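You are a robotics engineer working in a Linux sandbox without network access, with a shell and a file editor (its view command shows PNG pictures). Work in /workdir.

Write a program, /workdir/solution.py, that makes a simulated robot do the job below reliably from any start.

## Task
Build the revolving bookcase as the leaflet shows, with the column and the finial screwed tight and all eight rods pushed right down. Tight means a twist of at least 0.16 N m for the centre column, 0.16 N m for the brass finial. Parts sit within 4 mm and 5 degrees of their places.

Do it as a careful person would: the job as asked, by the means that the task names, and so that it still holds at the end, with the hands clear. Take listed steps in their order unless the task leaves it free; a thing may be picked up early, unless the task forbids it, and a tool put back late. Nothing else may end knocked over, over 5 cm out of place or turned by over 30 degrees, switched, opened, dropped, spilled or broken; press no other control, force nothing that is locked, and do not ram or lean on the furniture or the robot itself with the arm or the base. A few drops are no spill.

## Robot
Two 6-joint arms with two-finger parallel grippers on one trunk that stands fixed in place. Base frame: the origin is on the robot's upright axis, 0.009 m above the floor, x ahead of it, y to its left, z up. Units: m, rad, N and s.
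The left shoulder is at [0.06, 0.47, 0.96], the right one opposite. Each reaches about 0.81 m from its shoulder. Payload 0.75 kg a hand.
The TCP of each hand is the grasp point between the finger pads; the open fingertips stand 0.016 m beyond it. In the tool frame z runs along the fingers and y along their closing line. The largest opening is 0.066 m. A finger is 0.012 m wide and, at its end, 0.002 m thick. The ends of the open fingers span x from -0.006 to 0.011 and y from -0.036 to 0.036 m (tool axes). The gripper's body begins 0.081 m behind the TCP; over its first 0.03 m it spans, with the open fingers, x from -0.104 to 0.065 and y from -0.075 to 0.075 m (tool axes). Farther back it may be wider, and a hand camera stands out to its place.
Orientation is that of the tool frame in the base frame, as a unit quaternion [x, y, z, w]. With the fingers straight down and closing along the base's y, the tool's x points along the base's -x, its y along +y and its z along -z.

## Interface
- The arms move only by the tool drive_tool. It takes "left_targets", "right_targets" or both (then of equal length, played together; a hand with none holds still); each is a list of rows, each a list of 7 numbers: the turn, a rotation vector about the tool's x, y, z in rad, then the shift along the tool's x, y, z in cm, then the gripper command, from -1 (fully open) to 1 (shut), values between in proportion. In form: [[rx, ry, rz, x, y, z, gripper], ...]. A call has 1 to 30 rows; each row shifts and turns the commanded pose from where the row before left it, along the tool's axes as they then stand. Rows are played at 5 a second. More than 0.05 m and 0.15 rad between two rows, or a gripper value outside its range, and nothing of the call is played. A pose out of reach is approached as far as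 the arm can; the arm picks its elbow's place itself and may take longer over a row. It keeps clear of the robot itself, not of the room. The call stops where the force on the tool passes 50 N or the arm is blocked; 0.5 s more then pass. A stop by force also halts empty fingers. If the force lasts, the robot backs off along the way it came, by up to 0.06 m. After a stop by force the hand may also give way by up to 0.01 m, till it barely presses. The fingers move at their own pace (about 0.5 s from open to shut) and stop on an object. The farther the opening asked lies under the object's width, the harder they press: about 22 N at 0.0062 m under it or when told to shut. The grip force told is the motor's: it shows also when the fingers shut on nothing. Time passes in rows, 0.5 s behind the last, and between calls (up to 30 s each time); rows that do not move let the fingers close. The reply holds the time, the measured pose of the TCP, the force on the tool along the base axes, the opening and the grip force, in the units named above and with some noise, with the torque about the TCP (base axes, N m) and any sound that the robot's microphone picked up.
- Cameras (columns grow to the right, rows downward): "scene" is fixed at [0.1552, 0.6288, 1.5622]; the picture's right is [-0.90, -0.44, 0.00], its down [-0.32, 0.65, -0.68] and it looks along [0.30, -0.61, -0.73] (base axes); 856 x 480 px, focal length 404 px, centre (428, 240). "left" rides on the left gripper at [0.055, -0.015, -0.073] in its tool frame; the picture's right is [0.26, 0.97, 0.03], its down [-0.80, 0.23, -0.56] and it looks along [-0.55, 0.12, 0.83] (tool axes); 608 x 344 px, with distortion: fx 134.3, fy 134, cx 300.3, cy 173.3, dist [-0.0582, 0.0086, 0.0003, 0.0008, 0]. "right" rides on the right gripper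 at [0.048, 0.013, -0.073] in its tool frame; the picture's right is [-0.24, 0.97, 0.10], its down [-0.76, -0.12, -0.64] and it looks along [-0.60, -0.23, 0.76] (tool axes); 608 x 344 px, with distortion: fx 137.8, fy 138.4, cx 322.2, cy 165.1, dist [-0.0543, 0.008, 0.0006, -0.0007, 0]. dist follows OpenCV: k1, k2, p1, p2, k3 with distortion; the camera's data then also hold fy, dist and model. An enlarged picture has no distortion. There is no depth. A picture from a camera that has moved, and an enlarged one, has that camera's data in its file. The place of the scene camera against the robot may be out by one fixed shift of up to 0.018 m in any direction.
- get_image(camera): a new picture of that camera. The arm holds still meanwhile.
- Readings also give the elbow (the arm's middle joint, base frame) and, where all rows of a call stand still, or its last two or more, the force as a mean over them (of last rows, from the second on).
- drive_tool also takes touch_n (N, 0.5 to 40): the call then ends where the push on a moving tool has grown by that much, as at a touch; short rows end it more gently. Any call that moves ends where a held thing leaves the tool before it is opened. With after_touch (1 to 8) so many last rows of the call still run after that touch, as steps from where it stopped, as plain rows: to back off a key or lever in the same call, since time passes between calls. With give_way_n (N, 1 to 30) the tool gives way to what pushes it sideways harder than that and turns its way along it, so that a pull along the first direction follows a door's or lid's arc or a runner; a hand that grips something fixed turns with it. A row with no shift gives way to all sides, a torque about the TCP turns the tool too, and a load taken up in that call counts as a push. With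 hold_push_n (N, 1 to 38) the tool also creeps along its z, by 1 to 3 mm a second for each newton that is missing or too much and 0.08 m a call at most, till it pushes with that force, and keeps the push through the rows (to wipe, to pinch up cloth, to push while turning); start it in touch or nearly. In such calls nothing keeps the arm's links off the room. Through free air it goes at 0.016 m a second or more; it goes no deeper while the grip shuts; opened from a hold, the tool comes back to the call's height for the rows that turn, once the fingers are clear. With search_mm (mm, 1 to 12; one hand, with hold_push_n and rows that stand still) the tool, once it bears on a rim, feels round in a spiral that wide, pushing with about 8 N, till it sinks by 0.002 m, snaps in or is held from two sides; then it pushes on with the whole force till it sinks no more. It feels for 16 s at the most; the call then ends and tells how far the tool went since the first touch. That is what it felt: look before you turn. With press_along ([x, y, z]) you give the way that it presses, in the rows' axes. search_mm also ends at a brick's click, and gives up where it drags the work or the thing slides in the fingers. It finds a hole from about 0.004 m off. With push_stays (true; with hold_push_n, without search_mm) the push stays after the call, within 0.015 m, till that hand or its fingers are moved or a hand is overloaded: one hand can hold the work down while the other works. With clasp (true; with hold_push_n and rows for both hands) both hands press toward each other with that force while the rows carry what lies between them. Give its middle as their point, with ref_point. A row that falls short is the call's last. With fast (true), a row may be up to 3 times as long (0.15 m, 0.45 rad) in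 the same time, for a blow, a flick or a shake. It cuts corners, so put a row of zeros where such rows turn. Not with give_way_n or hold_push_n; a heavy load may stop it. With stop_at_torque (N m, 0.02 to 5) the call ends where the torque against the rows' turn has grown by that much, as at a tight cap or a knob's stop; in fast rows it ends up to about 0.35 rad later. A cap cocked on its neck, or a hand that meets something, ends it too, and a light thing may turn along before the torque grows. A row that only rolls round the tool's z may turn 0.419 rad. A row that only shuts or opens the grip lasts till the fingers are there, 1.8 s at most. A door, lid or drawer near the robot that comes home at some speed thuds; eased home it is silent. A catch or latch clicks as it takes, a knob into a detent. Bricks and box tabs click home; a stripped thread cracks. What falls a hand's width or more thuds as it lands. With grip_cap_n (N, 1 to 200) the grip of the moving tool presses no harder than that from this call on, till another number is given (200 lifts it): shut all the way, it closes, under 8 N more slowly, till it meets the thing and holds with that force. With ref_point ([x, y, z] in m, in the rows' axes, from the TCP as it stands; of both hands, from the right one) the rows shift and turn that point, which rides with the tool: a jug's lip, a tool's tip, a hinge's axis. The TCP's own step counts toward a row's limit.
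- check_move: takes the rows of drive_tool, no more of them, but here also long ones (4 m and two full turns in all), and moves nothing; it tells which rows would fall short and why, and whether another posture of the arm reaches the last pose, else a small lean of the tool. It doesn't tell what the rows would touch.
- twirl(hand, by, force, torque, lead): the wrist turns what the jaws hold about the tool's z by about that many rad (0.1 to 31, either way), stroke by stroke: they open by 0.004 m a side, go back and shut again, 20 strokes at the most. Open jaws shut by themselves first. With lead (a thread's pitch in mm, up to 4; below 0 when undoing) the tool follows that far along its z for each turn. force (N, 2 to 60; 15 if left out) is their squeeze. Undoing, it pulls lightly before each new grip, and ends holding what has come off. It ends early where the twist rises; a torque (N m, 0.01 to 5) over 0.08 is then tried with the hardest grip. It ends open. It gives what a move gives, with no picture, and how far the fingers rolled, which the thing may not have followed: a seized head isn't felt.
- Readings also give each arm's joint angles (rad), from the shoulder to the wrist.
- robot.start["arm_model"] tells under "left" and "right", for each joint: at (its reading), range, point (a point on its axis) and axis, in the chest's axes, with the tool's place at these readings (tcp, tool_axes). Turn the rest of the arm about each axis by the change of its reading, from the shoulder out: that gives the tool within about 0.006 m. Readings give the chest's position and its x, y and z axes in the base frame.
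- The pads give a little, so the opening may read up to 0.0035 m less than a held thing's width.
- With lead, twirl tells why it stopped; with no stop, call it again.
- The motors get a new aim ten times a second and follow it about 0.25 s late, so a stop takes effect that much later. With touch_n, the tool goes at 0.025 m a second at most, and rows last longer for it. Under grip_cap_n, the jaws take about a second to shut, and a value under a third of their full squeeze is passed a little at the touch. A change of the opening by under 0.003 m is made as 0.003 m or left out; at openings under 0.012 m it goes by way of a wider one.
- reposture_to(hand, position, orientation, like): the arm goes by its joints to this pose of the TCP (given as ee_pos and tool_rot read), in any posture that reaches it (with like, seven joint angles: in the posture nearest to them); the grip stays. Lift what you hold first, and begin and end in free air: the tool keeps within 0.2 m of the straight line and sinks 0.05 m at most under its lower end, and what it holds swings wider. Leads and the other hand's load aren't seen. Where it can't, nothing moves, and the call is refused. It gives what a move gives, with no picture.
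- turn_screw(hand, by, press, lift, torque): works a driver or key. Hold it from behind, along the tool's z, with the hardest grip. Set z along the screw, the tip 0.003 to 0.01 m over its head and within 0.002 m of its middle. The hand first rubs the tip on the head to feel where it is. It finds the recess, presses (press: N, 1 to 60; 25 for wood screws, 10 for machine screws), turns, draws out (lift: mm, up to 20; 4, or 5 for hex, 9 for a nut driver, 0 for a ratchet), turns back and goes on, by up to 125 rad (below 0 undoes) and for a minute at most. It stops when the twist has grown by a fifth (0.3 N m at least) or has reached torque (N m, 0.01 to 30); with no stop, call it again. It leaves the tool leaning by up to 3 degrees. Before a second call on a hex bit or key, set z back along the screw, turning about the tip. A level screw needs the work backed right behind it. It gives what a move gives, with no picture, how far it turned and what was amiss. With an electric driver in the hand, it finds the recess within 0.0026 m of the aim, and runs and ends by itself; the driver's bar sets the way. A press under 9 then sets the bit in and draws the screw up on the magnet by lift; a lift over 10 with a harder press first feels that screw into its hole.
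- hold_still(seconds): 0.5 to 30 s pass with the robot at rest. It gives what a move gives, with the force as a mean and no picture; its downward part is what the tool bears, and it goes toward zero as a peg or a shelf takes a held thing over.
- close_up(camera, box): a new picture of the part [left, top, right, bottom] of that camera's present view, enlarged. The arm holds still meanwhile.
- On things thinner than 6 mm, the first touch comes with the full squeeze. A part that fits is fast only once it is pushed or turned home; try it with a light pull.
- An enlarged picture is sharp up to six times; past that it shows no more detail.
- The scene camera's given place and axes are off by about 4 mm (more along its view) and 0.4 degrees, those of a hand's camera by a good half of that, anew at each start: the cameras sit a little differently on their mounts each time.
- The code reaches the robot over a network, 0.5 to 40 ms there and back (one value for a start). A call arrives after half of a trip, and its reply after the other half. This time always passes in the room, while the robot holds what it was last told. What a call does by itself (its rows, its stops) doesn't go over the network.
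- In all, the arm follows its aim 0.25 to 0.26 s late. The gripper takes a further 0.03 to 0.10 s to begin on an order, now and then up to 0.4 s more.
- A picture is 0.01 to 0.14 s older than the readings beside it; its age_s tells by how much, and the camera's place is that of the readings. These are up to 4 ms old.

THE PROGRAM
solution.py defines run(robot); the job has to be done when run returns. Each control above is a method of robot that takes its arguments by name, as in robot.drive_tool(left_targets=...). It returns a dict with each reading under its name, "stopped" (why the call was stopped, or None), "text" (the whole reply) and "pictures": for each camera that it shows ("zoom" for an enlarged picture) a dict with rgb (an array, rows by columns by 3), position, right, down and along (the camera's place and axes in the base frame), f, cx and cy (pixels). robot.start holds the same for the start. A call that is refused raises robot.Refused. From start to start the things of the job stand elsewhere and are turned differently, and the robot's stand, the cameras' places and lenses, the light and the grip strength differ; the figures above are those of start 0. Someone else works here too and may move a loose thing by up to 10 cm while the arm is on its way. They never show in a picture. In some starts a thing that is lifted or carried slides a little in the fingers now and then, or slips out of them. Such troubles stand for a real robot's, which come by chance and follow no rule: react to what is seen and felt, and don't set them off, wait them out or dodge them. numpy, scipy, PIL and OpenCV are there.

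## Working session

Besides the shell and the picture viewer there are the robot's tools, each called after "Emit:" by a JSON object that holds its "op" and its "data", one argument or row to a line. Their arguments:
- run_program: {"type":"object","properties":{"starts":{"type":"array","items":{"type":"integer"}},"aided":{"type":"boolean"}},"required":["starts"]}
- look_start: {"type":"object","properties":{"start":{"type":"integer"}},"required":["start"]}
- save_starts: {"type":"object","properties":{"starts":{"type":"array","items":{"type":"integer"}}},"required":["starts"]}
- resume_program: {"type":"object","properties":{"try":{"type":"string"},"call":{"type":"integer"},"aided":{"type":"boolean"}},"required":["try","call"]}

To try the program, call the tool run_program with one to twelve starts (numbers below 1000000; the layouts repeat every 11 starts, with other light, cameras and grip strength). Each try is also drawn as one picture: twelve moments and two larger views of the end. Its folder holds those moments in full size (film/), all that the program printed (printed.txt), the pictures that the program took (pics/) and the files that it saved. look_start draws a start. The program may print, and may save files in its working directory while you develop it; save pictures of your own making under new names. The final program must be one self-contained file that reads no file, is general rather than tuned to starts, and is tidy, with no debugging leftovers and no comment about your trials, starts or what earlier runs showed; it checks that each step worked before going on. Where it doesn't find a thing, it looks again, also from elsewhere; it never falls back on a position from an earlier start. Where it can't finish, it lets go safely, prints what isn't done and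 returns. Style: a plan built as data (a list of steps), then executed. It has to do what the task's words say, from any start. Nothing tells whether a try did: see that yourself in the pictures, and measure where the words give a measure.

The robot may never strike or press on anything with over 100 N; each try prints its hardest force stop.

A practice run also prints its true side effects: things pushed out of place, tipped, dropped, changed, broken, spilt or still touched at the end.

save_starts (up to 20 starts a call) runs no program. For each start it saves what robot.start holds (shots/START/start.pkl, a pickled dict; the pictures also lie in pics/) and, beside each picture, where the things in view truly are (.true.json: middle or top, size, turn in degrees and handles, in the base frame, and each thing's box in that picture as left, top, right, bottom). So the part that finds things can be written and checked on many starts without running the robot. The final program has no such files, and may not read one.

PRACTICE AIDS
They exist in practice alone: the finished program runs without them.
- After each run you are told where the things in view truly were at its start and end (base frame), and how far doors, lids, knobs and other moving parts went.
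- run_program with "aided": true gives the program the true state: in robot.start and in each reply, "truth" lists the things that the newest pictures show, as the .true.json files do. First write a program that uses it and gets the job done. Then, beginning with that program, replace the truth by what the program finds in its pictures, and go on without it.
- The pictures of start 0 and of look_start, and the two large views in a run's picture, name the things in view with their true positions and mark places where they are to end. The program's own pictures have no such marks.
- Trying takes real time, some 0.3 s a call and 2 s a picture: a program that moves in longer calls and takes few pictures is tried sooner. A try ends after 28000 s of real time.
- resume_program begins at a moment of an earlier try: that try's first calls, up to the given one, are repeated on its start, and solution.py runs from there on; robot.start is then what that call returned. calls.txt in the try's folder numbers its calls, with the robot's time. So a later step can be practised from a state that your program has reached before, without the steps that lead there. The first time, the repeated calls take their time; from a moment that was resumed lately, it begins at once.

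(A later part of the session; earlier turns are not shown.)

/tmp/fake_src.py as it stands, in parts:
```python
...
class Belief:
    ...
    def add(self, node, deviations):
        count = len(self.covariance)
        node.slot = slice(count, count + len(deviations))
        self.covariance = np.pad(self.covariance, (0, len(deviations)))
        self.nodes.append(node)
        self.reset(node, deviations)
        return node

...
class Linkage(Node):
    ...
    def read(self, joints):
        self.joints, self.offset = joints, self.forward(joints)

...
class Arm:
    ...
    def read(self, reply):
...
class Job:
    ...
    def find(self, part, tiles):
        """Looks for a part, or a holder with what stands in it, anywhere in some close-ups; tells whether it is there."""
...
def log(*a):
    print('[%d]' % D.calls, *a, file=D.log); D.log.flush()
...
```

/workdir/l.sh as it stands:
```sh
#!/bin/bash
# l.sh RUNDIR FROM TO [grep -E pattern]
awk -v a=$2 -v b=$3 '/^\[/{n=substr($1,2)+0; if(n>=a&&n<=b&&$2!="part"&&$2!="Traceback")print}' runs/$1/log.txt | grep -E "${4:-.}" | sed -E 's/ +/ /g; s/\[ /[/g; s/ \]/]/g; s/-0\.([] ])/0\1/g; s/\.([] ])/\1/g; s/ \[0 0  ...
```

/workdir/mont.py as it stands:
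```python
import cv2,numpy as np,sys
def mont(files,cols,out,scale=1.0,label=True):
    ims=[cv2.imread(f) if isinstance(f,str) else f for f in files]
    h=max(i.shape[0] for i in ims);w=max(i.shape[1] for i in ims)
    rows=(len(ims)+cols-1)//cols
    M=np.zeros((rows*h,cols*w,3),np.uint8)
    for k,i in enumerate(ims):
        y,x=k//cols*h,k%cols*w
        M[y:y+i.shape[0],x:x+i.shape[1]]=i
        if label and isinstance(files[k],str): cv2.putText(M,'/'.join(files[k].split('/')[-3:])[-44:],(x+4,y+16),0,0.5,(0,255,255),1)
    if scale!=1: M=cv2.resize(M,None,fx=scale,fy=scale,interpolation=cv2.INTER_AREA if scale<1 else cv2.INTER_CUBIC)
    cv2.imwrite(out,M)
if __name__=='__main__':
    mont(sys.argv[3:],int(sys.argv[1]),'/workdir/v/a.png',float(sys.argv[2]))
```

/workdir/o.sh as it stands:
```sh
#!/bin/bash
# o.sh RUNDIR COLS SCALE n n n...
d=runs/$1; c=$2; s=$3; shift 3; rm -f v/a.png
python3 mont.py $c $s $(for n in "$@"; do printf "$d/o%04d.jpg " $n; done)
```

```bash
cd /workdir; for d in runs/041_*; do echo "== $d"; awk '/STEP/{s=$4} /press/{ if (s=="column"||s=="finial") {p2[s]=p1[s]; p1[s]=p[s]; p[s]=$NF; n[s]++} } /examined (column|finial)/{e=e" "$3" "$(NF-2)} END{print "column",n["column"],p2["column"],p1["column"],p["column"]," finial",n["finial"],p2["finial"],p1["finial"],p["finial"], e}' $d/log.txt; grep SETB $d/log.txt | sed -E 's/; the commanded pose is now the measured one//' | cut -c1-170; done
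```

```text
== runs/041_start406
column 41 0.06 0.25 0.66  finial 45 0.07 0.29 0.57  column 77.6] finial 158.1]
[160] SETBACK the column is not where it was confirm <- seize <- take <- fetch <- make_room <- act
== runs/041_start495
column 40 0.12 0.32 0.65  finial 45 0.3 0.28 0.4  column 77.7] finial 157.9]
[177] SETBACK the finial is not where it was confirm <- seize <- take <- fetch <- make_room <- act
== runs/041_start496
column 38 0.05 0.63 0.71  finial 51 0.53 0.49 0.26  column 77.4] finial 157.6]
[175] SETBACK the finial is not where it was confirm <- seize <- take <- fetch <- make_room <- act
== runs/041_start497
column 39 0.07 0.29 0.49  finial 43 0.04 0.19 0.51  column 77.8] finial 159.]
== runs/041_start498
column 38 0.13 0.87 0.58  finial 54 0.01 0.25 0.83  column 77.5] finial 158.5]
[1947] SETBACK the pictures do not show how the partition sits gauge <- straighten <- check_all <- act
== runs/041_start499
column 30 0.05 0.35 0.31  finial 47 0.09 0.23 0.3  column 77.5] finial 157.9]
== runs/041_start500
column 38 0.06 0.64 0.8  finial 56 0.09 0.61 0.61  column 77.4] finial 160.5]
[787] SETBACK the partition is not where it was confirm <- seize <- take <- fetch <- fetch_for <- slot_partition <- act
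== runs/041_start501
column 39 0.14 0.37 0.32  finial 55 0.01 0.31 0.37  column 77.6] finial 160.3]
[126] SETBACK the column is not where it was confirm <- seize <- take <- fetch <- make_room <- act
[202] SETBACK stopped in row 8 (left hand): the held thing left the tool send <- follow <- glide <- settle <- take <- fetch <- make_room <- act
[497] SETBACK stopped in row 15 (left hand): the held thing left the tool send <- follow <- glide <- settle <- take <- fetch <- fetch_for <- screw <- act
== runs/041_start502
column 36 0.02 0.81 0.81  finial 57 0.21 0.29 0.22  column 77.7] finial 158.5]
== runs/041_start503
column 43 0.1 0.39 0.44  finial 55 0.02 0.29 0.33  column ] finial 158.9]
[126] SETBACK the column is not where it was confirm <- seize <- take <- fetch <- make_room <- act
== runs/041_start504
column 33 0.05 0.54 0.3  finial 53 0.06 0.35 0.24  column 78.1] finial 158.6]
[164] SETBACK the finial is not as it was in the fingers sight <- take <- fetch <- make_room <- act
[217] SETBACK the ring is not where it was confirm <- seize <- take <- fetch <- make_room <- act
[1617] SETBACK stopped in row 16 (right hand): the held thing left the tool send <- follow <- glide <- settle <- take <- fetch <- fetch_for <- thread_rod <- insert_rod <-
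[2002] SETBACK stopped in row 15 (left hand): the held thing left the tool send <- press <- wind <- tighten <- screw <- act
[2073] SETBACK the pictures do not show how the partition sits gauge <- straighten <- check_all <- act
== runs/041_start505
column 41 0.05 0.49 0.45  finial 50 act 0.29 0.51  column 77.3] finial 158.2]
[1353] SETBACK stopped in row 13 (right hand): the held thing left the tool send <- follow <- travel <- bring <- thread_rod <- insert_rod <- act
[1781] SETBACK stopped in row 9 (right hand): the held thing left the tool send <- follow <- glide <- settle <- take <- fetch <- fetch_for <- thread_rod <- insert_rod <- 
[2307] SETBACK stopped in row 14 (left hand): the held thing left the tool send <- press <- wind <- tighten <- screw <- act
[2339] SETBACK stopped in row 11 (left hand): the held thing left the tool send <- press <- wind <- tighten <- screw <- act
```

View /workdir/runs/041_start505/film.png

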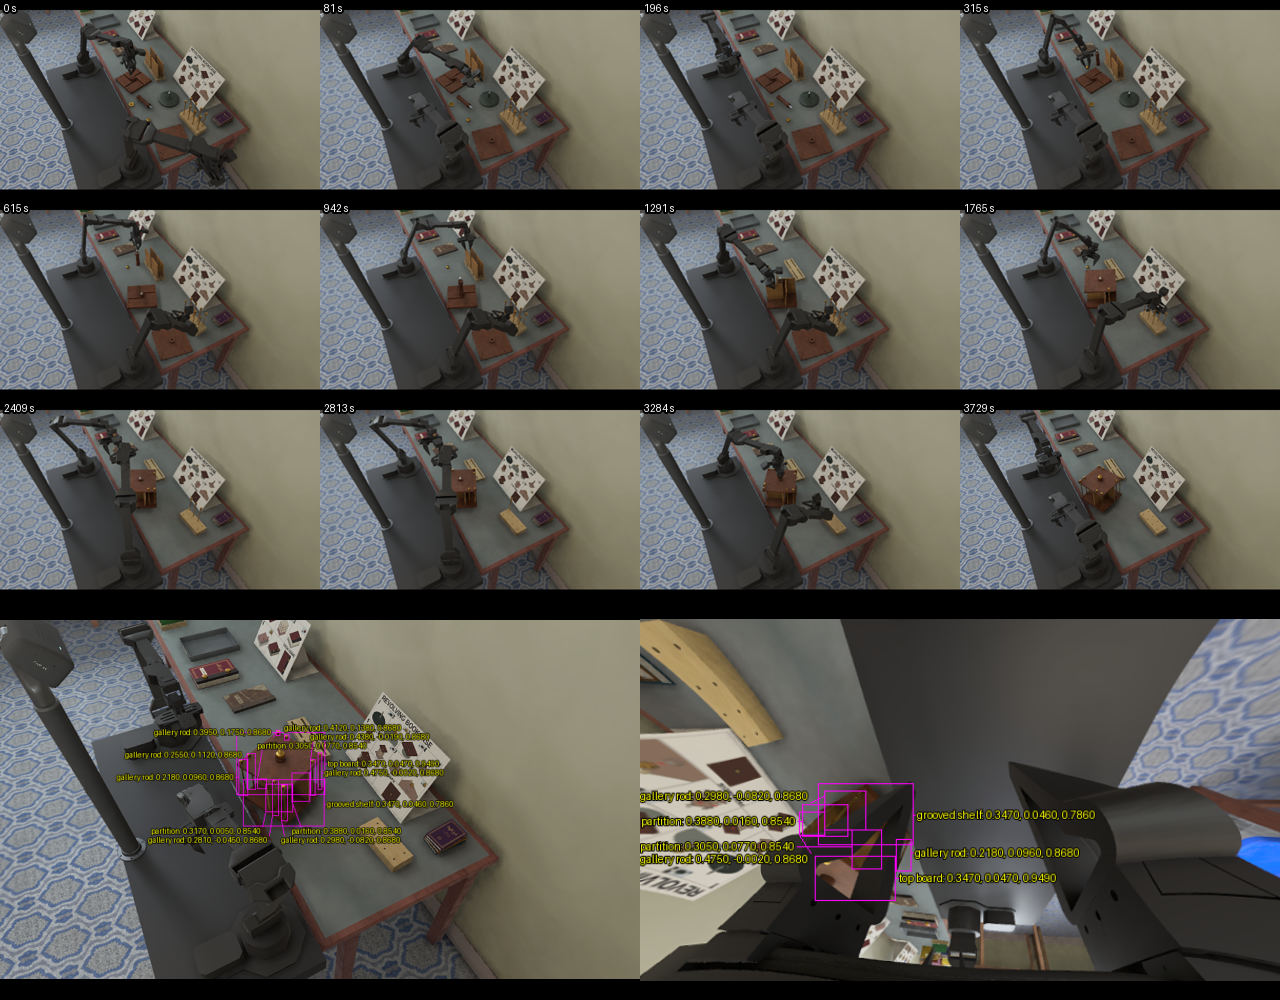

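```bash
cd /workdir && ./l.sh 041_start505 2270 2375 "STEP|SETB|press|jaws|trim|obs.*finial|take" | grep -v hidden | cut -c1-130; echo; ./l.sh 041_start504 1985 2040 "STEP|SETB|press|jaws|trim|obs.*finial|take" | grep -v hidden| cut -c1-130
```

```text
[2275] obs right finial .88 (.88 n68 s.8) [-.1 0 .1]
[2283] trim 7 off [.8 -.4 -1.2]
[2284] jaws left 28.9 moved [-.3 -.2 -.1] F [-1.7 2 1.8]
[2285] press [0 .8] moved [.3 -.5 .3] F [.5 -2.6 -7.9] twist .01
[2286] press [0 .8] moved [.1 -.9 -.5] F [.8 -1.7 -5.5] twist .02
[2287] press [0 .8] moved [-.3 -1.1 -.2] F [.5 -3.6 5.8] twist .04
[2288] press [0 .8] moved [-1.2 -.4 .1] F [-1.9 1 .8] twist .04
[2289] press [0 .8] moved [-.7 .6 -.4] F [-.3 -.1 7.4] twist .05
[2290] press [0 .8] moved [-.2 1.1 -.3] F [-.8 .8 6.6] twist .05
[2292] jaws left 53.9 moved F [0 -.2 .6]
[2300] obs right finial .88 (.88 n66 s.8) [0 0 .2]
[2303] trim 2 off [.1 -.6 -1.1]
[2304] jaws left 28.3 moved [-.2 0 .4] F [1.8 -3 0]
[2305] press [0 .8] moved [-2.2 -2.2 .2] F [-.7 -.9 -.2] twist .33
[2306] press [0 .4] moved [-6.3 -.4 0] F [-8.6 7.6 -.6] twist -.01
[2307] SETBACK stopped in row 14 (left hand): the held thing left the tool; the commanded pose is now the measured one send <- pre
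[2309] jaws left 21.8 moved [-3.4 -5.3 -.1] F [-6.2 2.1 6.4]
[2318] STEP 22 finial screwed tight t 3368 cpu 159
[2318] take finial [344.2 39.7 964.8] left .29 dir [0 0 -100] [-.3 -1 19.9]
[2320] obs left finial .96 (.96 n187 s1.6) [-.2 -.3 0] [.1 .1 0]
[2322] obs left finial .94 (.94 n194 s1.3) [-.1 0 0] [.1 0 -.1]
[2324] obs left finial .97 (.97 n184 s1.4) [-.1 -.1 0] [0 0 .1]
[2325] trim 1 off [.5 .6 1.2]
[2326] jaws left 28.4 moved [-.4 -.4 0] F [.6 .2 2.1]
[2328] jaws left 54.4 moved [-.4 .3 .1] F [-1.6 2 -2.2]
[2335] obs right finial .90 (.90 n65 s.9) [.1 0 0] [0 0 .1]
[2336] trim 0 off [.2 .7 -.3]
[2337] jaws left 28.6 moved [0 .1 0] F [3.8 -5.8 1]
[2338] press [0 .8] moved [6.2 2.8 .6] F [7.4 -5.5 1.8] twist .43
[2339] SETBACK stopped in row 11 (left hand): the held thing left the tool; the commanded pose is now the measured one send <- pre
[2341] jaws left 22.0 moved [-1.5 .5 -.3] F [1 1.5 .3]
[2350] STEP 22 finial screwed tight t 3407 cpu 162
[2350] take finial [344.4 39.8 964.8] left .3 dir [0 0 -100] [-.3 -1 19.9]
[2352] obs left finial .99 (.99 n198 s1.6) [-.3 -.1 0] [0 0 -.1]
[2354] obs left finial .93 (.93 n194 s1.4) [-.1 -.1 0] [0 0 -.1]
[2356] obs left finial .96 (.96 n185 s1.6) [-.1 -.1 0]
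[2360] trim 4 off [-.1 -.6 .1]
[2361] jaws left 28.2 moved [-.2 .8 -1.5] F [.2 -.2 3.5]
[2363] jaws left 54.2 moved [.3 .6 0] F [.7 -.8 -.4]
[2370] obs right finial .89 (.89 n66 s.9)

[1985] press [0 .8] moved [-.7 .5 -.1] F [-3.8 5.6 -11.2] twist .03
[1986] press [0 .8] moved [-.1 .7 -.2] F [-.9 1.9 -8.9] twist .05
[1988] jaws left 54.1 moved [-.1 -.1 0] F [2 -2.4 .2]
[1996] obs right finial .86 (.86 n24 s.4) [0 0 .2]
[1997] trim 0 off [.4 -.4 1.4]
[1998] jaws left 28.5 moved [-.3 -.1 .1] F [1.5 -2.3 .4]
[1999] press [0 .8] moved [0 .1 0] F [.9 -1.6 .4] twist .32
[2000] press [0 .4] moved [-.7 -.4 -.2] F [.1 -.7 2] twist .1
[2001] press [0 .8] moved [-4.9 2.4 .2] F [-8.1 8.4 5.7] twist .18
[2002] SETBACK stopped in row 15 (left hand): the held thing left the tool; the commanded pose is now the measured one send <- pre
[2004] jaws left 22.1 moved [-.5 -1.4 -.1] F [-1.4 3.1 -.6]
[2013] STEP 22 finial screwed tight t 2829 cpu 125
[2013] take finial [351.7 33.7 962.5] left .51 dir [0 0 -100] [-1 0 19.9]
[2015] obs left finial .89 (.89 n194 s1.5) [0 .4 .1] [0 0 -.1]
[2017] obs left finial .97 (.97 n192 s1.4) [-.1 .2 0]
[2019] obs left finial .94 (.94 n194 s1.3) [0 .1 0]
[2020] trim 1 off [-.1 .4 -.5]
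[2021] jaws left 28.5 moved [-.3 .6 -1] F [3.8 -5.6 .7]
[2023] jaws left 53.6 moved F [1 -1.4 .2]
[2031] obs left finial .99 (.99 n183 s1.0) [.1 0 .2] [0 0 -.1]
[2033] trim 1 off [-.6 .1 -1.1]
[2034] jaws left 28.8 moved [.1 .1 0] F [-.4 .4 .8]
[2035] press [0 .8] moved [3.2 2 .8] F [3.9 -3.6 -5.4] twist .28
[2036] press [0 .4] moved [1 -1.6 .6] F [4.3 -6.1 .9] twist .18
[2037] press [0 .8] moved [-2 -2.1 -.3] F [.9 -3.8 0] twist .49
[2038] press [0 .4] moved [-.5 -1 -.2] F [2.9 -5.5 5.3] twist .06
[2039] press [0 .8] moved [-2 -.7 -.2] F [-1.9 .6 .7] twist .35
[2040] press [0 .4] moved [-1.6 -.9 -.1] F [-.4 -2.1 .9] twist .24
```

```bash
cd /workdir && for s in 502 496 495; do echo == $s; ./l.sh 041_start$s 1700 2400 "press|jaws" | awk '/press/{l=NR} {a[NR]=$0} END{for(i=l-10;i<=l+1;i++) print a[i]}' | cut -c1-120; done; grep -A1 "examined column" runs/041_start503/log.txt | cut -c1-100
```

```text
== 502
[2004] jaws left 31.0 moved [-.4 -.2 0] F [-1.6 2.3 .6]
[2005] press [0 .8] moved [.3 .1 -.1] F [2 -3.1 -10.2] twist .04
[2006] press [0 .8] moved [.3 -.9 -.2] F [2.9 -5.1 -.2] twist .0
[2007] press [0 .8] moved [-.3 -.5 -.1] F [.2 -2 -7.8] twist .08
[2008] press [0 .8] moved [-.4 -.2 0] F [-1.4 .3 -9.4] twist .05
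[2009] press [0 .8] moved [-.5 .1 -.1] F [-3.6 5.5 -10.9] twist .05
[2010] press [0 .8] moved [.4 1 .4] F [-.1 -.3 -2.4] twist .21
[2012] jaws left 54.1 moved [-.6 .3 .5] F [-.1 -.4 -.5]
[2022] jaws left 30.4 moved F [3.5 -4.8 .8]
[2023] press [0 .8] moved [-2.6 -2.4 .2] F [-3.2 .7 .7] twist .29
[2024] press [0 .4] moved [-5.6 -1.2 -.1] F [-6.6 4.9 2.8] twist .22
[2026] jaws left 54.4 moved [-.1 -.2 .1] F [-2.3 3.6 -2.3]
== 496
[2030] jaws left 30.2 moved [-.1 0 -.4] F [3.5 -5.3 1.2]
[2031] press [0 .8] moved [.3 -.3 0] F [-.6 1.9 -4] twist .08
[2032] press [0 .8] moved [.1 -.7 0] F [1.3 -1.7 -4.5] twist .06
[2033] press [0 .8] moved [-.1 -.7 -.3] F [.1 -1.2 -.6] twist .08
[2034] press [0 .8] moved [-.9 -.3 -.1] F [-2.8 2.3 -5] twist .04
[2035] press [0 .8] moved [-.6 .3 -.2] F [.1 -.1 2.5] twist .03
[2036] press [0 .8] moved [2.1 1.3 .1] F [5 -4.5 3.7] twist .53
[2038] jaws left 53.5 moved [.1 -.2 0] F [2 -2.9 2]
[2048] jaws left 30.8 moved [.1 .2 0] F [3.5 -3.4 .6]
[2049] press [0 .8] moved [6.1 3.5 .4] F [7.1 -3.4 0] twist .49
[2050] press [0 .4] moved [3.3 -1.8 .2] F [5.3 -9.4 -3.6] twist .26
[2052] jaws left 54.3 moved [-.1 -.5 -.3] F [2.1 -2.6 1.7]
== 495
[1952] jaws left 28.3 moved [.3 -.3 0] F [-1.2 1.9 .2]
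[1953] press [0 .8] moved [.2 0 0] F [-.3 .3 -9.7] twist -.01
[1954] press [0 .8] moved [0 0 -.3] F [.3 -1 -9.7] twist .03
[1955] press [0 .8] moved [-.2 -.3 -.1] F [.9 -3.4 -9.1] twist .03
[1956] press [0 .8] moved [-.3 -.2 -.2] F [-1.3 1.4 -9.4] twist .03
[1957] press [0 .8] moved [-.3 -.2 -.1] F [-.4 1.8 -1] twist .05
[1958] press [0 .8] moved [.1 .4 -.2] F [-.5 1.1 -1] twist .3
[1960] jaws left 53.6 moved [0 -.1 0] F [1.4 -2.1 .7]
[1970] jaws left 28.3 moved [.4 .4 -.1] F [1.6 -2.2 2.2]
[1971] press [0 .8] moved [3.2 1.3 -.1] F [3.5 -3.1 .6] twist .28
[1972] press [0 .4] moved [2.9 0 .3] F [1.6 -3.4 -2.8] twist .4
[1974] jaws left 53.8 moved [0 -.1 .1] F [-1.4 1.7 -2.4]
[536]   examined column [ 0.2  0.1 78. ] tilt 0.2
[536] STEP 8 partition 1 in its groove t 919 cpu 54
```

```bash
cd /workdir && cat > /tmp/tw.py <<'E'
import glob,re,numpy as np
free=[];ends=[]
for f in sorted(glob.glob('/workdir/runs/0[34]*/log.txt')+glob.glob('/workdir/runs/029*/log.txt')):
    seq={};s=None;done=set()
    for l in open(f):
        w=l.split()
        if len(w)>3 and w[1]=='STEP': s=w[3]
        if len(w)>2 and w[1]=='press' and s in('column','finial') and '[-6' not in l: seq.setdefault(s,[]).append(float(w[-1]))
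        if len(w)>2 and w[1]=='examined': done.add(w[2])
    for k,v in seq.items():
        if k not in done: continue
        v=np.array(v);i=np.argmax(v>0.18)
        free+=list(v[:max(i-1,0)]);ends.append((f.split('/')[3],k,len(v),v[i-1:]))
free=np.array(free);print(len(free),free.mean(),free.std(),np.sort(free)[-12:])
print(len(ends))
for e in ends:
    if len(e[3])>3 or e[3].max()<.33: print(e)
E
python3 /tmp/tw.py; cat runs/0[34]*/log.txt | grep -F '  !' | sed -E 's/^\[[0-9]+\]//; s/[0-9.]+/N/g' | cut -c1-150 | sort | uniq -c | sort -rn | head -20
```

```text
3070 0.046114006514657975 0.021618095461315514 [0.1  0.1  0.11 0.11 0.11 0.11 0.11 0.12 0.12 0.13 0.14 0.14]
83
('029_start103', 'finial', 42, array([0.04, 0.31, 0.21]))
('029_start106', 'column', 34, array([0.08, 0.2 , 0.27]))
('029_start106', 'finial', 56, array([0.02, 0.29, 0.23, 0.32]))
('033_start199', 'column', 38, array([0.08, 0.23, 0.48, 0.36]))
('033_start203', 'column', 38, array([0.01, 0.27, 0.47, 0.5 ]))
('033_start204', 'column', 38, array([0.17, 0.29, 0.27]))
('033_start214', 'column', 38, array([0.06, 0.63, 0.52, 0.52]))
('039_start199', 'column', 38, array([0.03, 0.32, 0.63, 0.44]))
('039_start199', 'finial', 50, array([0.17, 0.31, 0.35, 0.54]))
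('039_start297', 'column', 41, array([0.14, 0.19, 0.21]))
('039_start298', 'column', 38, array([0.03, 0.34, 0.72, 0.65]))
('039_start299', 'finial', 44, array([0.16, 0.32, 0.5 , 0.62]))
('039_start300', 'column', 38, array([0.14, 0.37, 0.55, 0.55]))
('039_start300', 'finial', 67, array([0.07, 0.32, 0.11, 0.45, 0.18, 0.45, 0.16, 0.51, 0.13, 0.32, 0.35]))
('039_start301', 'finial', 47, array([ 0.03,  0.19, -0.04,  0.35,  0.09,  0.23,  0.33]))
('039_start302', 'column', 38, array([0.01, 0.3 , 0.45, 0.28]))
('039_start302', 'finial', 56, array([0.03, 0.19, 0.3 , 0.37]))
('039_start303', 'column', 38, array([0.17, 0.29, 0.28]))
('039_start304', 'finial', 54, array([0.04, 0.34, 0.34, 0.41]))
('039_start305', 'finial', 52, array([0.08]))
('039_start306', 'finial', 44, array([0.05, 0.31, 0.23]))
('040_start298', 'column', 38, array([0.07, 0.35, 0.82, 0.59]))
('040_start397', 'column', 38, array([0.08, 0.75, 0.57, 0.65]))
('040_start399', 'column', 38, array([0.15, 0.42, 0.22, 0.48]))
('040_start401', 'column', 38, array([0.04, 0.4 , 0.62, 0.48]))
('041_start495', 'finial', 44, array([0.05, 0.3 , 0.28, 0.4 ]))
('041_start496', 'finial', 50, array([0.03, 0.53, 0.49, 0.26]))
('041_start499', 'finial', 46, array([0.02, 0.24, 0.06, 0.03, 0.09, 0.23, 0.3 ]))
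('041_start502', 'finial', 55, array([0.05, 0.21, 0.29]))
('041_start504', 'finial', 51, array([0.05, 0.32, 0.1 , 0.18, 0.28, 0.18, 0.49, 0.06, 0.35, 0.24]))
('041_start505', 'finial', 46, array([0.05, 0.33, 0.43, 0.29, 0.51]))
    640    ! drive_tool {} ['stops so far: N']
     31    ! drive_tool {} ['heard: thud']
     20    ! drive_tool {} ["right hand out of reach, approached as far as the arm can: row N (row N: the arm would meet the robot's body; short by N m and N 
     17    ! drive_tool {} ['left hand out of reach, approached as far as the arm can: row N (row N: joint N at its end (N is at the shoulder); short by N m a
     14    ! drive_tool {} ["left hand out of reach, approached as far as the arm can: row N (row N: the arm can't take that pose from this posture; short by 
     11    ! drive_tool {} ['stopped in row N (left hand): the held thing left the tool; the commanded pose is now the measured one']
      7    ! drive_tool {} ['stops so far: N', 'stopped in row N (right hand): the arm was blocked; the commanded pose is now the measured one']
      7    ! drive_tool {} ['heard: thud, thud']
      6    ! drive_tool {} ['stopped in row N (right hand): the held thing left the tool; the commanded pose is now the measured one']
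      5    ! drive_tool {} ['heard: thud', 'stopped in row N (right hand): the held thing left the tool; the commanded pose is now the measured one']
      3    ! drive_tool {} ['the right wrist leant on something, up to N N']
      1    ! drive_tool {} ['stops so far: N', 'stopped in row N (right hand): the held thing left the tool; the commanded pose is now the measured one']
      1    ! drive_tool {} ['heard: thud, thud, thud, thud']
      1    ! drive_tool {} ['heard: thud', 'stops so far: N']
      1    ! drive_tool {} ["left hand out of reach, approached as far as the arm can: row N (row N: the arm would meet the robot's body; short by N m and N r
```

```bash
cd /workdir && ./l.sh 039_start297 300 620 "STEP|press|jaws|obs.*(foot|shelf)" | awk '/STEP 8/{exit} {a[NR]=$0} END{for(i=NR-26;i<=NR;i++) print a[i]}' | cut -c1-120;  ./l.sh 041_start499 1700 2400 "press|jaws" | awk '/press/{l=NR} {a[NR]=$0} END{for(i=l-10;i<=l+1;i++) print a[i]}' | cut -c1-120; python3 - <<'E'
import re,glob
for f in sorted(glob.glob('/workdir/runs/039*/log.txt')+glob.glob('/workdir/runs/04*/log.txt')):
    t=open(f).read();a=t.find('STEP 7 column');b=t.find('STEP 8 ')
    print(f.split('/')[3][-3:],re.findall(r'twist (\S+)',t[a:b])[-5:],end='; ')
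E
```

```text
[539] press [0 .8] moved [-.3 -1.1 -.4] F [1.3 -3.2 -1.7] twist .03
[540] press [0 .8] moved [-.9 -.1 .1] F [-1.6 -.2 -.5] twist .02
[541] press [0 .8] moved [-.5 .2 0] F [-.8 .7 .4] twist .04
[542] press [0 .8] moved [-.3 .3 -.5] F [-.3 2.2 .2] twist .05
[544] jaws left 61.7 moved [.1 .3 -.4] F [2.2 -2.8 1.6]
[549] obs scene shelf .77 (.77 n752 s.7) [-.3 0 0] [0 0 -.2]
[549] obs right shelf .85 (.85 n252 s.6)
[553] jaws left 34.0 moved [-.2 .1 -.1] F [-.4 -.1 5.3]
[554] press [0 .8] moved [.3 -.1 0] F [.4 -.9 -6.6] twist .09
[555] press [0 .8] moved [.1 -.5 -.1] F [1.7 -3 -6.4] twist .06
[556] press [0 .8] moved [-.6 -1 -.1] F [-.3 -.5 -8.7] twist .09
[557] press [0 .8] moved [-.3 -.5 -.1] F [-.6 1.2 2.6] twist .03
[558] press [0 .8] moved [-.5 .4 -.1] F [-2 3.9 -2.6] twist .05
[559] press [0 .8] moved [-.5 .7 -.2] F [-1.1 3 -8.7] twist .05
[561] jaws left 62.1 moved F [-.5 .8 -1.1]
[566] obs scene shelf .78 (.78 n737 s.6)
[566] obs right shelf .85 (.85 n251 s.6) [0 -.1 0]
[571] jaws left 33.8 moved [-.1 0 .2] F [3.3 -4.7 0]
[572] press [0 .8] moved [.4 -.3 0] F [2 -1.4 -.2] twist .12
[573] press [0 .8] moved [0 -.6 -.1] F [-.4 1.2 .3] twist .14
[574] press [0 .8] moved [-.2 -.4 0] F [-1 .3 0] twist .14
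[575] press [0 .8] moved [-.6 -.2 .2] F [-.6 -.4 -.3] twist .19
[576] press [0 .4] moved [-.3 -.1 0] F [.1 -1.7 1.3] twist .21
[578] jaws left 62.1 moved F [-.8 1.2 -1.1]
[581] obs scene shelf .78 (.78 n734 s.6) [0 .1 0]
[581] obs right shelf .84 (.84 n252 s.5)

[1941] press [0 .8] moved [0 -.4 -.2] F [2.4 -4.1 -5.3] twist .04
[1942] press [0 .8] moved [-.4 -.7 -.2] F [3 -6.5 5.1] twist .04
[1943] press [0 .8] moved [-.6 -.4 .1] F [.3 -1.4 -5.1] twist .02
[1944] press [0 .8] moved [-.1 1 -.3] F [-.8 0 -4.3] twist .24
[1945] press [0 .4] moved [3.7 1.2 .3] F [5.3 -6 -1.8] twist .06
[1946] press [0 .4] moved [2.4 -1.1 .8] F [6.2 -9.2 -1.6] twist .03
[1948] jaws left 54.3 moved [-.1 .5 0] F [-.2 -.2 -1.2]
[1960] jaws left 28.0 moved [0 -.3 .1] F [-3.5 5.9 0]
[1961] press [0 .8] moved [2.3 .6 -1] F [3.1 -4.7 0] twist .09
[1962] press [0 .8] moved [-1.9 -1.7 .2] F [1.1 -2.6 -.3] twist .23
[1963] press [0 .4] moved [-1.3 -.4 -.4] F [.1 -1.3 4.3] twist .3
[1965] jaws left 54.3 moved [.1 .2 -.2] F [1.8 -3 1.7]
199 ['0.04', '0.03', '0.32', '0.63', '0.44']; 297 ['0.12', '0.14', '0.14', '0.19', '0.21']; 298 ['0.08', '0.03', '0.34', '0.72', '0.65']; 299 ['0.08', '0.06', '0.18', '0.62', '0.47']; 300 ['0.02', '0.14', '0.37', '0.55', '0.55']; 301 ['0.08', '0.04', '0.05', '0.38', '0.46']; 302 ['0.0', '0.01', '0.3', '0.45', '0.28']; 303 ['0.07', '0.05', '0.17', '0.29', '0.28']; 304 ['0.08', '0.06', '0.08', '0.38', '0.24']; 305 ['0.07', '0.06', '0.02', '0.48', '0.45']; 306 ['0.04', '0.03', '0.06', '0.2', '0.64']; 307 ['-0.03', '0.04', '0.05', '0.66', '0.71']; 298 ['0.06', '0.07', '0.35', '0.82', '0.59']; 396 ['0.03', '0.07', '0.08', '0.78', '0.81']; 397 ['0.05', '0.08', '0.75', '0.57', '0.65']; 398 ['0.09', '0.09', '0.06', '0.28', '0.38']; 399 ['0.08', '0.15', '0.42', '0.22', '0.48']; 400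 ['0.05', '0.04', '0.07', '0.35', '0.43']; 401 ['0.02', '0.04', '0.4', '0.62', '0.48']; 402 ['0.02', '0.08', '0.04', '0.44', '0.31']; 403 ['0.07', '0.03', '0.18', '0.67', '0.56']; 404 ['0.06', '0.01', '0.18', '0.46', '0.3']; 405 ['0.02', '0.0', '0.05', '0.97', '1.14']; 406 []; 406 ['0.05', '0.06', '0.06', '0.25', '0.66']; 495 ['0.05', '0.06', '0.12', '0.32', '0.65']; 496 ['0.04', '0.06', '0.05', '0.63', '0.71']; 497 ['0.05', '0.05', '0.07', '0.29', '0.49']; 498 ['0.05', '0.03', '0.13', '0.87', '0.58']; 499 ['0.06', '0.07', '0.05', '0.35', '0.31']; 500 ['0.02', '0.03', '0.06', '0.64', '0.8']; 501 ['0.03', '0.02', '0.14', '0.37', '0.32']; 502 ['0.05', '0.04', '0.02', '0.81', '0.81']; 503 ['0.02', '0.04', '0.1', '0.39', '0.44']; 504 ['0.05', '0.06', '0.05', '0.54', '0.3']; 505 ['0.07', '0.04', '0.05', '0.49', '0.45']; 
```

```bash
cd /workdir && ls runs/039_start297 | grep -vE '^(o|ck|seek)[0-9]' ; ./l.sh 039_start297 395 590 "STEP|press|jaws|obs.*column|shortfall|examined" | grep -v hidden | cut -c1-110
```

```text
calls.txt
data.pkl
film
film.png
log.txt
obs.pkl
pics
printed.txt
solution.py
[406] shortfall -.1
[412] jaws left 63.7 moved [-.3 -.2 0] F [.3 -.4 -1]
[416] examined shelf [0 0 36.1] tilt .0
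[416] STEP 7 column screwed tight t 675 cpu 45
[419] obs left column .85 (.85 n204 s1.9) [-.1 .1 -.1]
[421] obs left column .86 (.86 n194 s1.3)
[423] obs left column .88 (.88 n161 s.7)
[426] jaws left 34.0 moved [0 -.5 0] F [-1.9 0 .8]
[428] obs left column .85 (.85 n118 s.2) [.3 0 -.1] [0 -.2 0]
[429] obs scene column .95 (.95 n96 s.8) [-.1 0 -.2] [0 .1 0]
[430] obs right column .82 (.82 n83 s1.8) [-.1 0 -.3] [0 .1 0]
[436] obs left column .81 (.81 n146 s.9) [-.2 -.3 .2] [-.1 .1 0]
[437] obs scene column .94 (.94 n177 s1.4) [.2 .3 .1] [.2 0 0]
[438] obs right column .87 (.87 n129 s1.3) [.2 .1 -.1]
[445] obs left column .81 (.81 n148 s.8) [-.1 -.4 .1] [-.1 .1 0]
[446] obs scene column .94 (.94 n175 s1.1) [.1 .3 .1] [.1 0 0]
[447] obs right column .85 (.85 n124 s.9) [.1 0 0]
[460] obs left column .75 (.75 n147 s1.0) [.1 -.7 0] [-.4 -.1 0]
[461] obs scene column .93 (.93 n172 s1.1) [.2 .2 .1] [.1 -.1 0]
[462] obs right column .91 (.91 n119 s1.1) [.2 .1 -.1]
[462] shortfall -.2
[463] press [5 .8] moved [.1 .3 -.1] F [1.6 -2.7 3.5] twist .04
[464] press [5 .8] moved [.1 -.2 -.2] F [-.4 -1.6 3] twist .03
[465] press [5 .8] moved [-.1 -.3 -.2] F [1.3 -2.2 3] twist .05
[466] press [5 .8] moved [-.2 0 -.3] F [1.3 -3.1 3.2] twist .03
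[467] press [5 .8] moved [-.1 0 -.2] F [.2 -.8 2.7] twist .02
[468] press [5 .8] moved [-.1 .1 -.3] F [-.7 .3 2.6] twist .02
[469] press [-6] moved [.1 .1 .4] F [-1.4 3.5 -12.5] twist .03
[471] jaws left 62.1 moved [.3 .1 0] F [.3 -.2 -1.2]
[477] obs right column .90 (.90 n130 s1.0) [.1 .2 -.4]
[481] jaws left 33.8 moved [.3 .1 0] F [-1.7 1.4 -.2]
[482] press [0 .8] moved [.7 -.3 .2] F [1.4 -1.3 .9] twist .02
[483] press [0 .8] moved [0 -.5 0] F [-.2 -1.4 -7.7] twist .03
[484] press [0 .8] moved [-.4 -.7 -.5] F [.3 -.8 -6.3] twist .05
[485] press [0 .8] moved [-.7 -.3 0] F [-.2 .5 -1.8] twist .09
[486] press [0 .8] moved [-.4 .3 .1] F [-2.2 3.5 -5.3] twist .02
[487] press [0 .8] moved [-.1 .5 -.2] F [-.7 .9 .6] twist .05
[489] jaws left 61.7 moved [.1 0 0] F [.1 0 -.8]
[495] obs right column .91 (.91 n131 s.7) [.1 .2 .1]
[503] jaws left 34.0 moved [-.1 0 -.3] F [-2.5 3.2 .1]
[504] press [0 .8] moved [-.1 .2 .1] F [-1.1 2.5 -7.2] twist .1
[505] press [0 .8] moved [0 0 -.1] F [-.8 1.2 -8.2] twist .02
[506] press [0 .8] moved [-.1 -.1 -.1] F [.8 -.7 -8.3] twist .04
[507] press [0 .8] moved [0 -.2 -.2] F [.8 -.3 2.3] twist .05
[508] press [0 .8] moved [0 .1 -.1] F [.6 .1 -.2] twist .02
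[509] press [0 .8] moved [-.1 0 0] F [-.7 .1 -6.6] twist .08
[511] jaws left 62.1 moved F [-.1 .4 -1.2]
[517] obs right column .89 (.89 n129 s.9) [0 .2 0]
[520] jaws left 34.0 moved [.3 0 -.1] F [.3 -.1 1.9]
[521] press [0 .8] moved [.5 -.4 0] F [1.4 -2.8 -8.1] twist .06
[522] press [0 .8] moved [.1 -.5 -.1] F [1.9 -3.4 -9.3] twist .01
[523] press [0 .8] moved [0 -.7 -.1] F [-.2 1.9 -.2] twist .01
[524] press [0 .8] moved [-.7 -.2 0] F [-2 2.2 -4.4] twist .03
[525] press [0 .8] moved [-.5 .3 -.1] F [-2.5 3.8 -7.3] twist .08
[526] press [0 .8] moved [-.2 .5 -.1] F [-2.5 5.5 -6.6] twist .04
[528] jaws left 61.9 moved F [-.8 1 -1.1]
[534] obs right column .85 (.85 n131 s.3) [0 .1 -.1]
[536] jaws left 33.8 moved [-.3 .3 .1] F [2.6 -4.4 .1]
[537] press [0 .8] moved [.2 -.1 0] F [3.4 -4 -.3] twist .04
[538] press [0 .8] moved [.3 -.7 .2] F [2.9 -5.5 -3.9] twist .08
[539] press [0 .8] moved [-.3 -1.1 -.4] F [1.3 -3.2 -1.7] twist .03
[540] press [0 .8] moved [-.9 -.1 .1] F [-1.6 -.2 -.5] twist .02
[541] press [0 .8] moved [-.5 .2 0] F [-.8 .7 .4] twist .04
[542] press [0 .8] moved [-.3 .3 -.5] F [-.3 2.2 .2] twist .05
[544] jaws left 61.7 moved [.1 .3 -.4] F [2.2 -2.8 1.6]
[550] obs right column .86 (.86 n130 s.3) [0 0 -.1]
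[553] jaws left 34.0 moved [-.2 .1 -.1] F [-.4 -.1 5.3]
[554] press [0 .8] moved [.3 -.1 0] F [.4 -.9 -6.6] twist .09
[555] press [0 .8] moved [.1 -.5 -.1] F [1.7 -3 -6.4] twist .06
[556] press [0 .8] moved [-.6 -1 -.1] F [-.3 -.5 -8.7] twist .09
[557] press [0 .8] moved [-.3 -.5 -.1] F [-.6 1.2 2.6] twist .03
[558] press [0 .8] moved [-.5 .4 -.1] F [-2 3.9 -2.6] twist .05
[559] press [0 .8] moved [-.5 .7 -.2] F [-1.1 3 -8.7] twist .05
[561] jaws left 62.1 moved F [-.5 .8 -1.1]
[567] obs right column .90 (.90 n129 s.7) [0 -.1 .1]
[571] jaws left 33.8 moved [-.1 0 .2] F [3.3 -4.7 0]
[572] press [0 .8] moved [.4 -.3 0] F [2 -1.4 -.2] twist .12
[573] press [0 .8] moved [0 -.6 -.1] F [-.4 1.2 .3] twist .14
[574] press [0 .8] moved [-.2 -.4 0] F [-1 .3 0] twist .14
[575] press [0 .8] moved [-.6 -.2 .2] F [-.6 -.4 -.3] twist .19
[576] press [0 .4] moved [-.3 -.1 0] F [.1 -1.7 1.3] twist .21
[578] jaws left 62.1 moved F [-.8 1.2 -1.1]
[582] obs left column .77 (.77 n183 s1.6) [.2 .7 1.3] [-.1 0 0]
[582] examined column [.1 .1 77.4] tilt .1
[582] STEP 8 partition 1 in its groove t 1012 cpu 48
```

```bash
cd /workdir && ./l.sh 041_start504 150 190 . | cut -c1-140; ./l.sh 041_start504 2050 2110 . | grep -v "glide" | cut -c1-120; ./o.sh 041_start504 4 0.5 $(./l.sh 041_start504 156 182 "obs.*finial" | grep -v "hidden\|out of" | sed -E 's/^\[([0-9]+)\].*/\1/' | head -8)
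```

```text
[150] obs left finial .98 (.98 n186 s2.2) [-.1 -.2 0] [0 0 .1]
[151] glide left [324.2 -117.7 785.2] miss [-2.1 -3.3 4.5] [-.5 -.2 0] F [2.1 -4.9 -1] w 52.4 
[152] glide left [324.2 -117.7 785.2] miss [-.9 -.6 0] [-.3 .1 -.2] F [-.6 1.3 -1.5] w 52.4 
[153] obs left finial .96 (.96 n179 s1.7) [0 .2 .1]
[154] glide left [324.2 -117.5 754.2] miss [-.4 .5 -.8] [.2 .1 0] F [-.4 .2 1] w 52.4 
[155] obs left finial .96 (.96 n181 s1.8) [0 .2 .1]
[157] trim 2 off [.5 -.1 .1]
[158] jaws left 28.5 moved [0 .1 -.5] F [-2.8 5.1 1.9]
[159] glide left [324.8 -117.3 799.9] miss [.4 -3.4 10.3] [-1 -.6 -.1] F [.2 0 -3.4] w 14.5 
[160] glide left [324.8 -117.3 799.9] miss [-.8 -1.5 2.8] [-.2 .2 -.2] F [2.4 -4.5 -2.6] w 14.5 
[161] obs left finial .20 (.20 n86 s3.1) (.25 n78 s2.1)
[162] obs scene finial .41 (.41 n50 s1.7) (.39 n50 s1.2)
[163] obs left finial .20 (.20 n86 s3.1) (.25 n122 s2.8)
[164] obs scene finial .42 (.42 n50 s1.7) (.53 n51 s1.4)
[164] SETBACK the finial is not as it was in the fingers sight <- take <- fetch <- make_room <- act
[166] jaws left 36.6 moved [.8 .4 .1] F [.5 -.5 -.9]
[167] glide left [325.4 -115.8 847.1] miss [0 .1 1.1] [0 .1 .2] F [-.4 .2 -1.9] w 36.6 
[169] travel left [80.9 230.9 1020] miss [1.5 -2.7 -4.3] q [-82 -26 122 -1 83 0] cpu .0
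[170] travel right [268.6 -138 1106.2] miss [2.6 -5.3 7.4] q [60 8 72 0 97 5] cpu .0
[173] search finial ('.70', array([326.4, -115.7, 732.2]), 40, 17, .981)
[173] search cpu 5
[174] obs right finial .68 (.68 n75 s.4) (.73 n71 s.6) [.5 .4 -1.3] [.2 -1.1 -.3]
[175] obs right finial .68 (.68 n73 s.4) (.68 n73 s.4) [.1 0 -.4] [.2 -.2 -.2]
[176] obs scene finial .54 (.54 n74 s1.1) (.57 n74 s.7)
[177] obs left finial hidden (.88 n12 s.5)
[178] travel right [298.2 -134.4 876] miss [-2.8 .8 -1.1] q [58 11 115 -10 36 5] cpu .0
[179] obs right finial .48 (.48 n127 s.6) (.47 n128 s.8)
[180] travel right [80.9 -230.9 1020] miss [-.3 .9 -1.8] q [87 -22 119 -2 80 -3] cpu .0
[181] travel left [296.1 -35.9 918.2] miss [-2.3 -2.8 7.2] q [-61 27 83 -7 48 -17] cpu .0
[182] obs left finial .62 (.62 n127 s2.1) (.69 n128 s1.8) [-.6 -.3 -.5] [-.8 -.9 0]
[182] gauged finial [332.3 -117.7 -1] tilt 15.4
[182] STEP 3 make room t 318 cpu 35
[182] take finial [326.4 -115.6 734.7] left 3.29 dir [-13 -48 -87] [1.5 5.4 18.6]
[183] travel left [326.7 -114.9 804.2] miss [-.2 .9 .7] q [-63 63 35 -4 69 0] cpu .0
[184] obs left finial .61 (.61 n147 s2.2) (.59 n142 s2.5) [-1.2 .8 -.1] [-.3 -.7 -.1]
[185] glide left [325.3 -114 789.1] miss [2.1 -.8 7.9] [-.7 0 .3] F [3.7 -7.5 -1.2] w 53.6 
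[186] glide left [325.3 -114 789.1] miss [-.5 -1.3 4.1] [-.2 -.3 -.2] F [3.8 -7.4 -1.5] w 53.6 
[187] obs left finial .61 (.61 n183 s3.2) (.58 n182 s3.1) [-.3 .1 -.2] [-.4 -.6 -.1]
[188] glide left [324.8 -113.8 757.9] miss [-1.5 2.1 -6.1] [.2 .2 0] F [.1 -.4 .7] w 53.6 
[189] glide left [324.8 -113.8 757.9] miss [.9 -.8 2.3] [.1 -.2 -.1] F [1.4 -2 .7] w 53.6 
[190] obs left finial .56 (.56 n187 s3.1) (.64 n195 s3.0) [-.4 .1 -.3] [-.3 -.2 0]
[2050] obs scene partition hidden (.00 n0 s.0)
[2051] obs right partition hidden (.00 n0 s.0)
[2053] travel left [403 309.4 879.8] miss [.1 1.2 -2.1] q [6 38 107 -70 96 119] cpu .0
[2054] obs left partition .14 (.14 n123 s2.5) (.09 n129 s1.5)
[2055] travel left [148.9 234.4 1120.5] miss [5.9 -1.4 .5] q [-61 -47 125 -10 64 -3] cpu .0
[2059] travel right [123.8 2.6 932.9] miss [-1.5 1.7 1.7] q [105 28 104 -80 69 111] cpu .1
[2060] obs right partition .27 (.27 n34 s1.3) (.21 n34 s1.1)
[2064] travel right [367.1 -271.6 926] miss [2.7 -2.3 5] q [6 33 105 63 98 -124] cpu .1
[2065] travel left [386.9 257.5 923.6] miss [1.2 1.8 4.7] q [-3 22 114 -69 81 101] cpu .0
[2066] obs left partition .40 (.40 n153 s1.6) (.38 n152 s1.0)
[2067] travel left [157.4 233.3 1110.2] miss [1.8 -1.5 .1] q [-52 -46 127 -20 63 0] cpu .0
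[2072] travel right [106.2 22.5 946.3] miss [-.5 1.3 7.2] q [107 33 91 -70 75 93] cpu .1
[2073] obs right partition .34 (.34 n38 s1.4) (.31 n37 s1.1)
[2073] SETBACK the pictures do not show how the partition sits gauge <- straighten <- check_all <- act
[2075] obs scene shelf .71 (.71 n455 s.4) (.71 n455 s.3) [.2 0 0]
[2075] obs right shelf .87 (.87 n82 s.7) [-.1 -.1 0]
[2077] obs scene top .91 (.91 n499 s1.8) [0 -.1 0]
[2077] obs right top .73 (.73 n244 s1.0) (.76 n245 s.9) [0 .1 0] [0 0 -.1]
[2077] skew .1
[2079] jaws right 66.0 moved [0 0 -.2] F [.2 -.3 .6]
[2082] obs scene shelf .71 (.71 n453 s.3) (.71 n453 s.2) [.1 .1 0]
[2082] obs left shelf .67 (.67 n175 s2.7) (.68 n174 s2.4) [-.1 .6 -.1]
[2084] obs scene top .90 (.90 n502 s2.2) [0 -.3 0] [0 0 .1]
[2084] obs left top .79 (.79 n215 s2.4) [-.1 0 0] [0 0 .1]
[2084] skew -.1
[2084] STEP 23 everything in its place t 2988 cpu 128
[2085] obs left partition .87 (.87 n66 s1.7) [-.1 .8 0] [-.8 -.6 -.1]
[2086] obs scene partition hidden (.00 n0 s.0)
[2087] obs right partition hidden (.31 n29 s3.6) (.31 n29 s1.7)
[2090] travel right [376.1 -230.8 920.2] miss [4.6 -1.1 6.3] q [12 39 98 66 100 -112] cpu .0
[2091] travel left [395.6 234.1 922.9] miss [1.2 1 4.3] q [-7 25 107 -67 82 99] cpu .0
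[2092] obs left partition .63 (.63 n138 s1.7) (.16 n111 s2.4) [-.6 .1 -1.3] [.6 1.1 -.3]
[2092] gauged partition [28.8 -44.8 7.6] tilt .4
[2093] obs left partition .76 (.76 n74 s1.6) [.6 -.2 1.1] [.9 -1.1 0]
[2094] obs scene partition hidden (.00 n0 s2.2)
[2095] obs right partition .96 (.96 n53 s1.6) [-.1 -.2 .2] [2.9 -1.5 .1]
[2095] gauged partition [44 25.9 8.3] tilt 4.7
[2096] obs right partition .79 (.79 n92 s.5) [-.2 -.1 -.4] [-.1 0 .1]
[2096] gauged partition [-25.6 44.7 6.8] tilt .1
[2097] obs left partition .93 (.93 n56 s.6) [.1 .1 .9] [-.6 .3 0]
[2097] gauged partition [-44.8 -25.7 8.6] tilt .4
[2097] revolve 20
[2097] take rod [354 146.7 776.4] left .44 dir [-17 -4 -98] [-.7 -.2 190.4]
[2098] travel left [353.9 145.4 1016.7] miss [1.1 -.5 2] q [-42 11 85 -9 79 47] cpu .0
[2099] obs left rod .88 (.88 n103 s1.9) [-.4 -.3 0] [0 .1 0]
[2101] obs left rod .86 (.86 n109 s1.1) [-.1 0 -.1]
[2103] obs left rod .90 (.90 n116 s1.1) [-.1 -.1 -.1]
[2105] trim 2 off [-.1 .7 -1.3]
[2106] jaws left 12.4 moved [-.2 .3 -.5] F [1 -.8 2]
[2109] obs scene shelf .41 (.41 n245 s1.6) (.41 n245 s.9)
[2109] obs right shelf .79 (.79 n174 s1.7) [-.9 .4 0] [0 0 -2]
```

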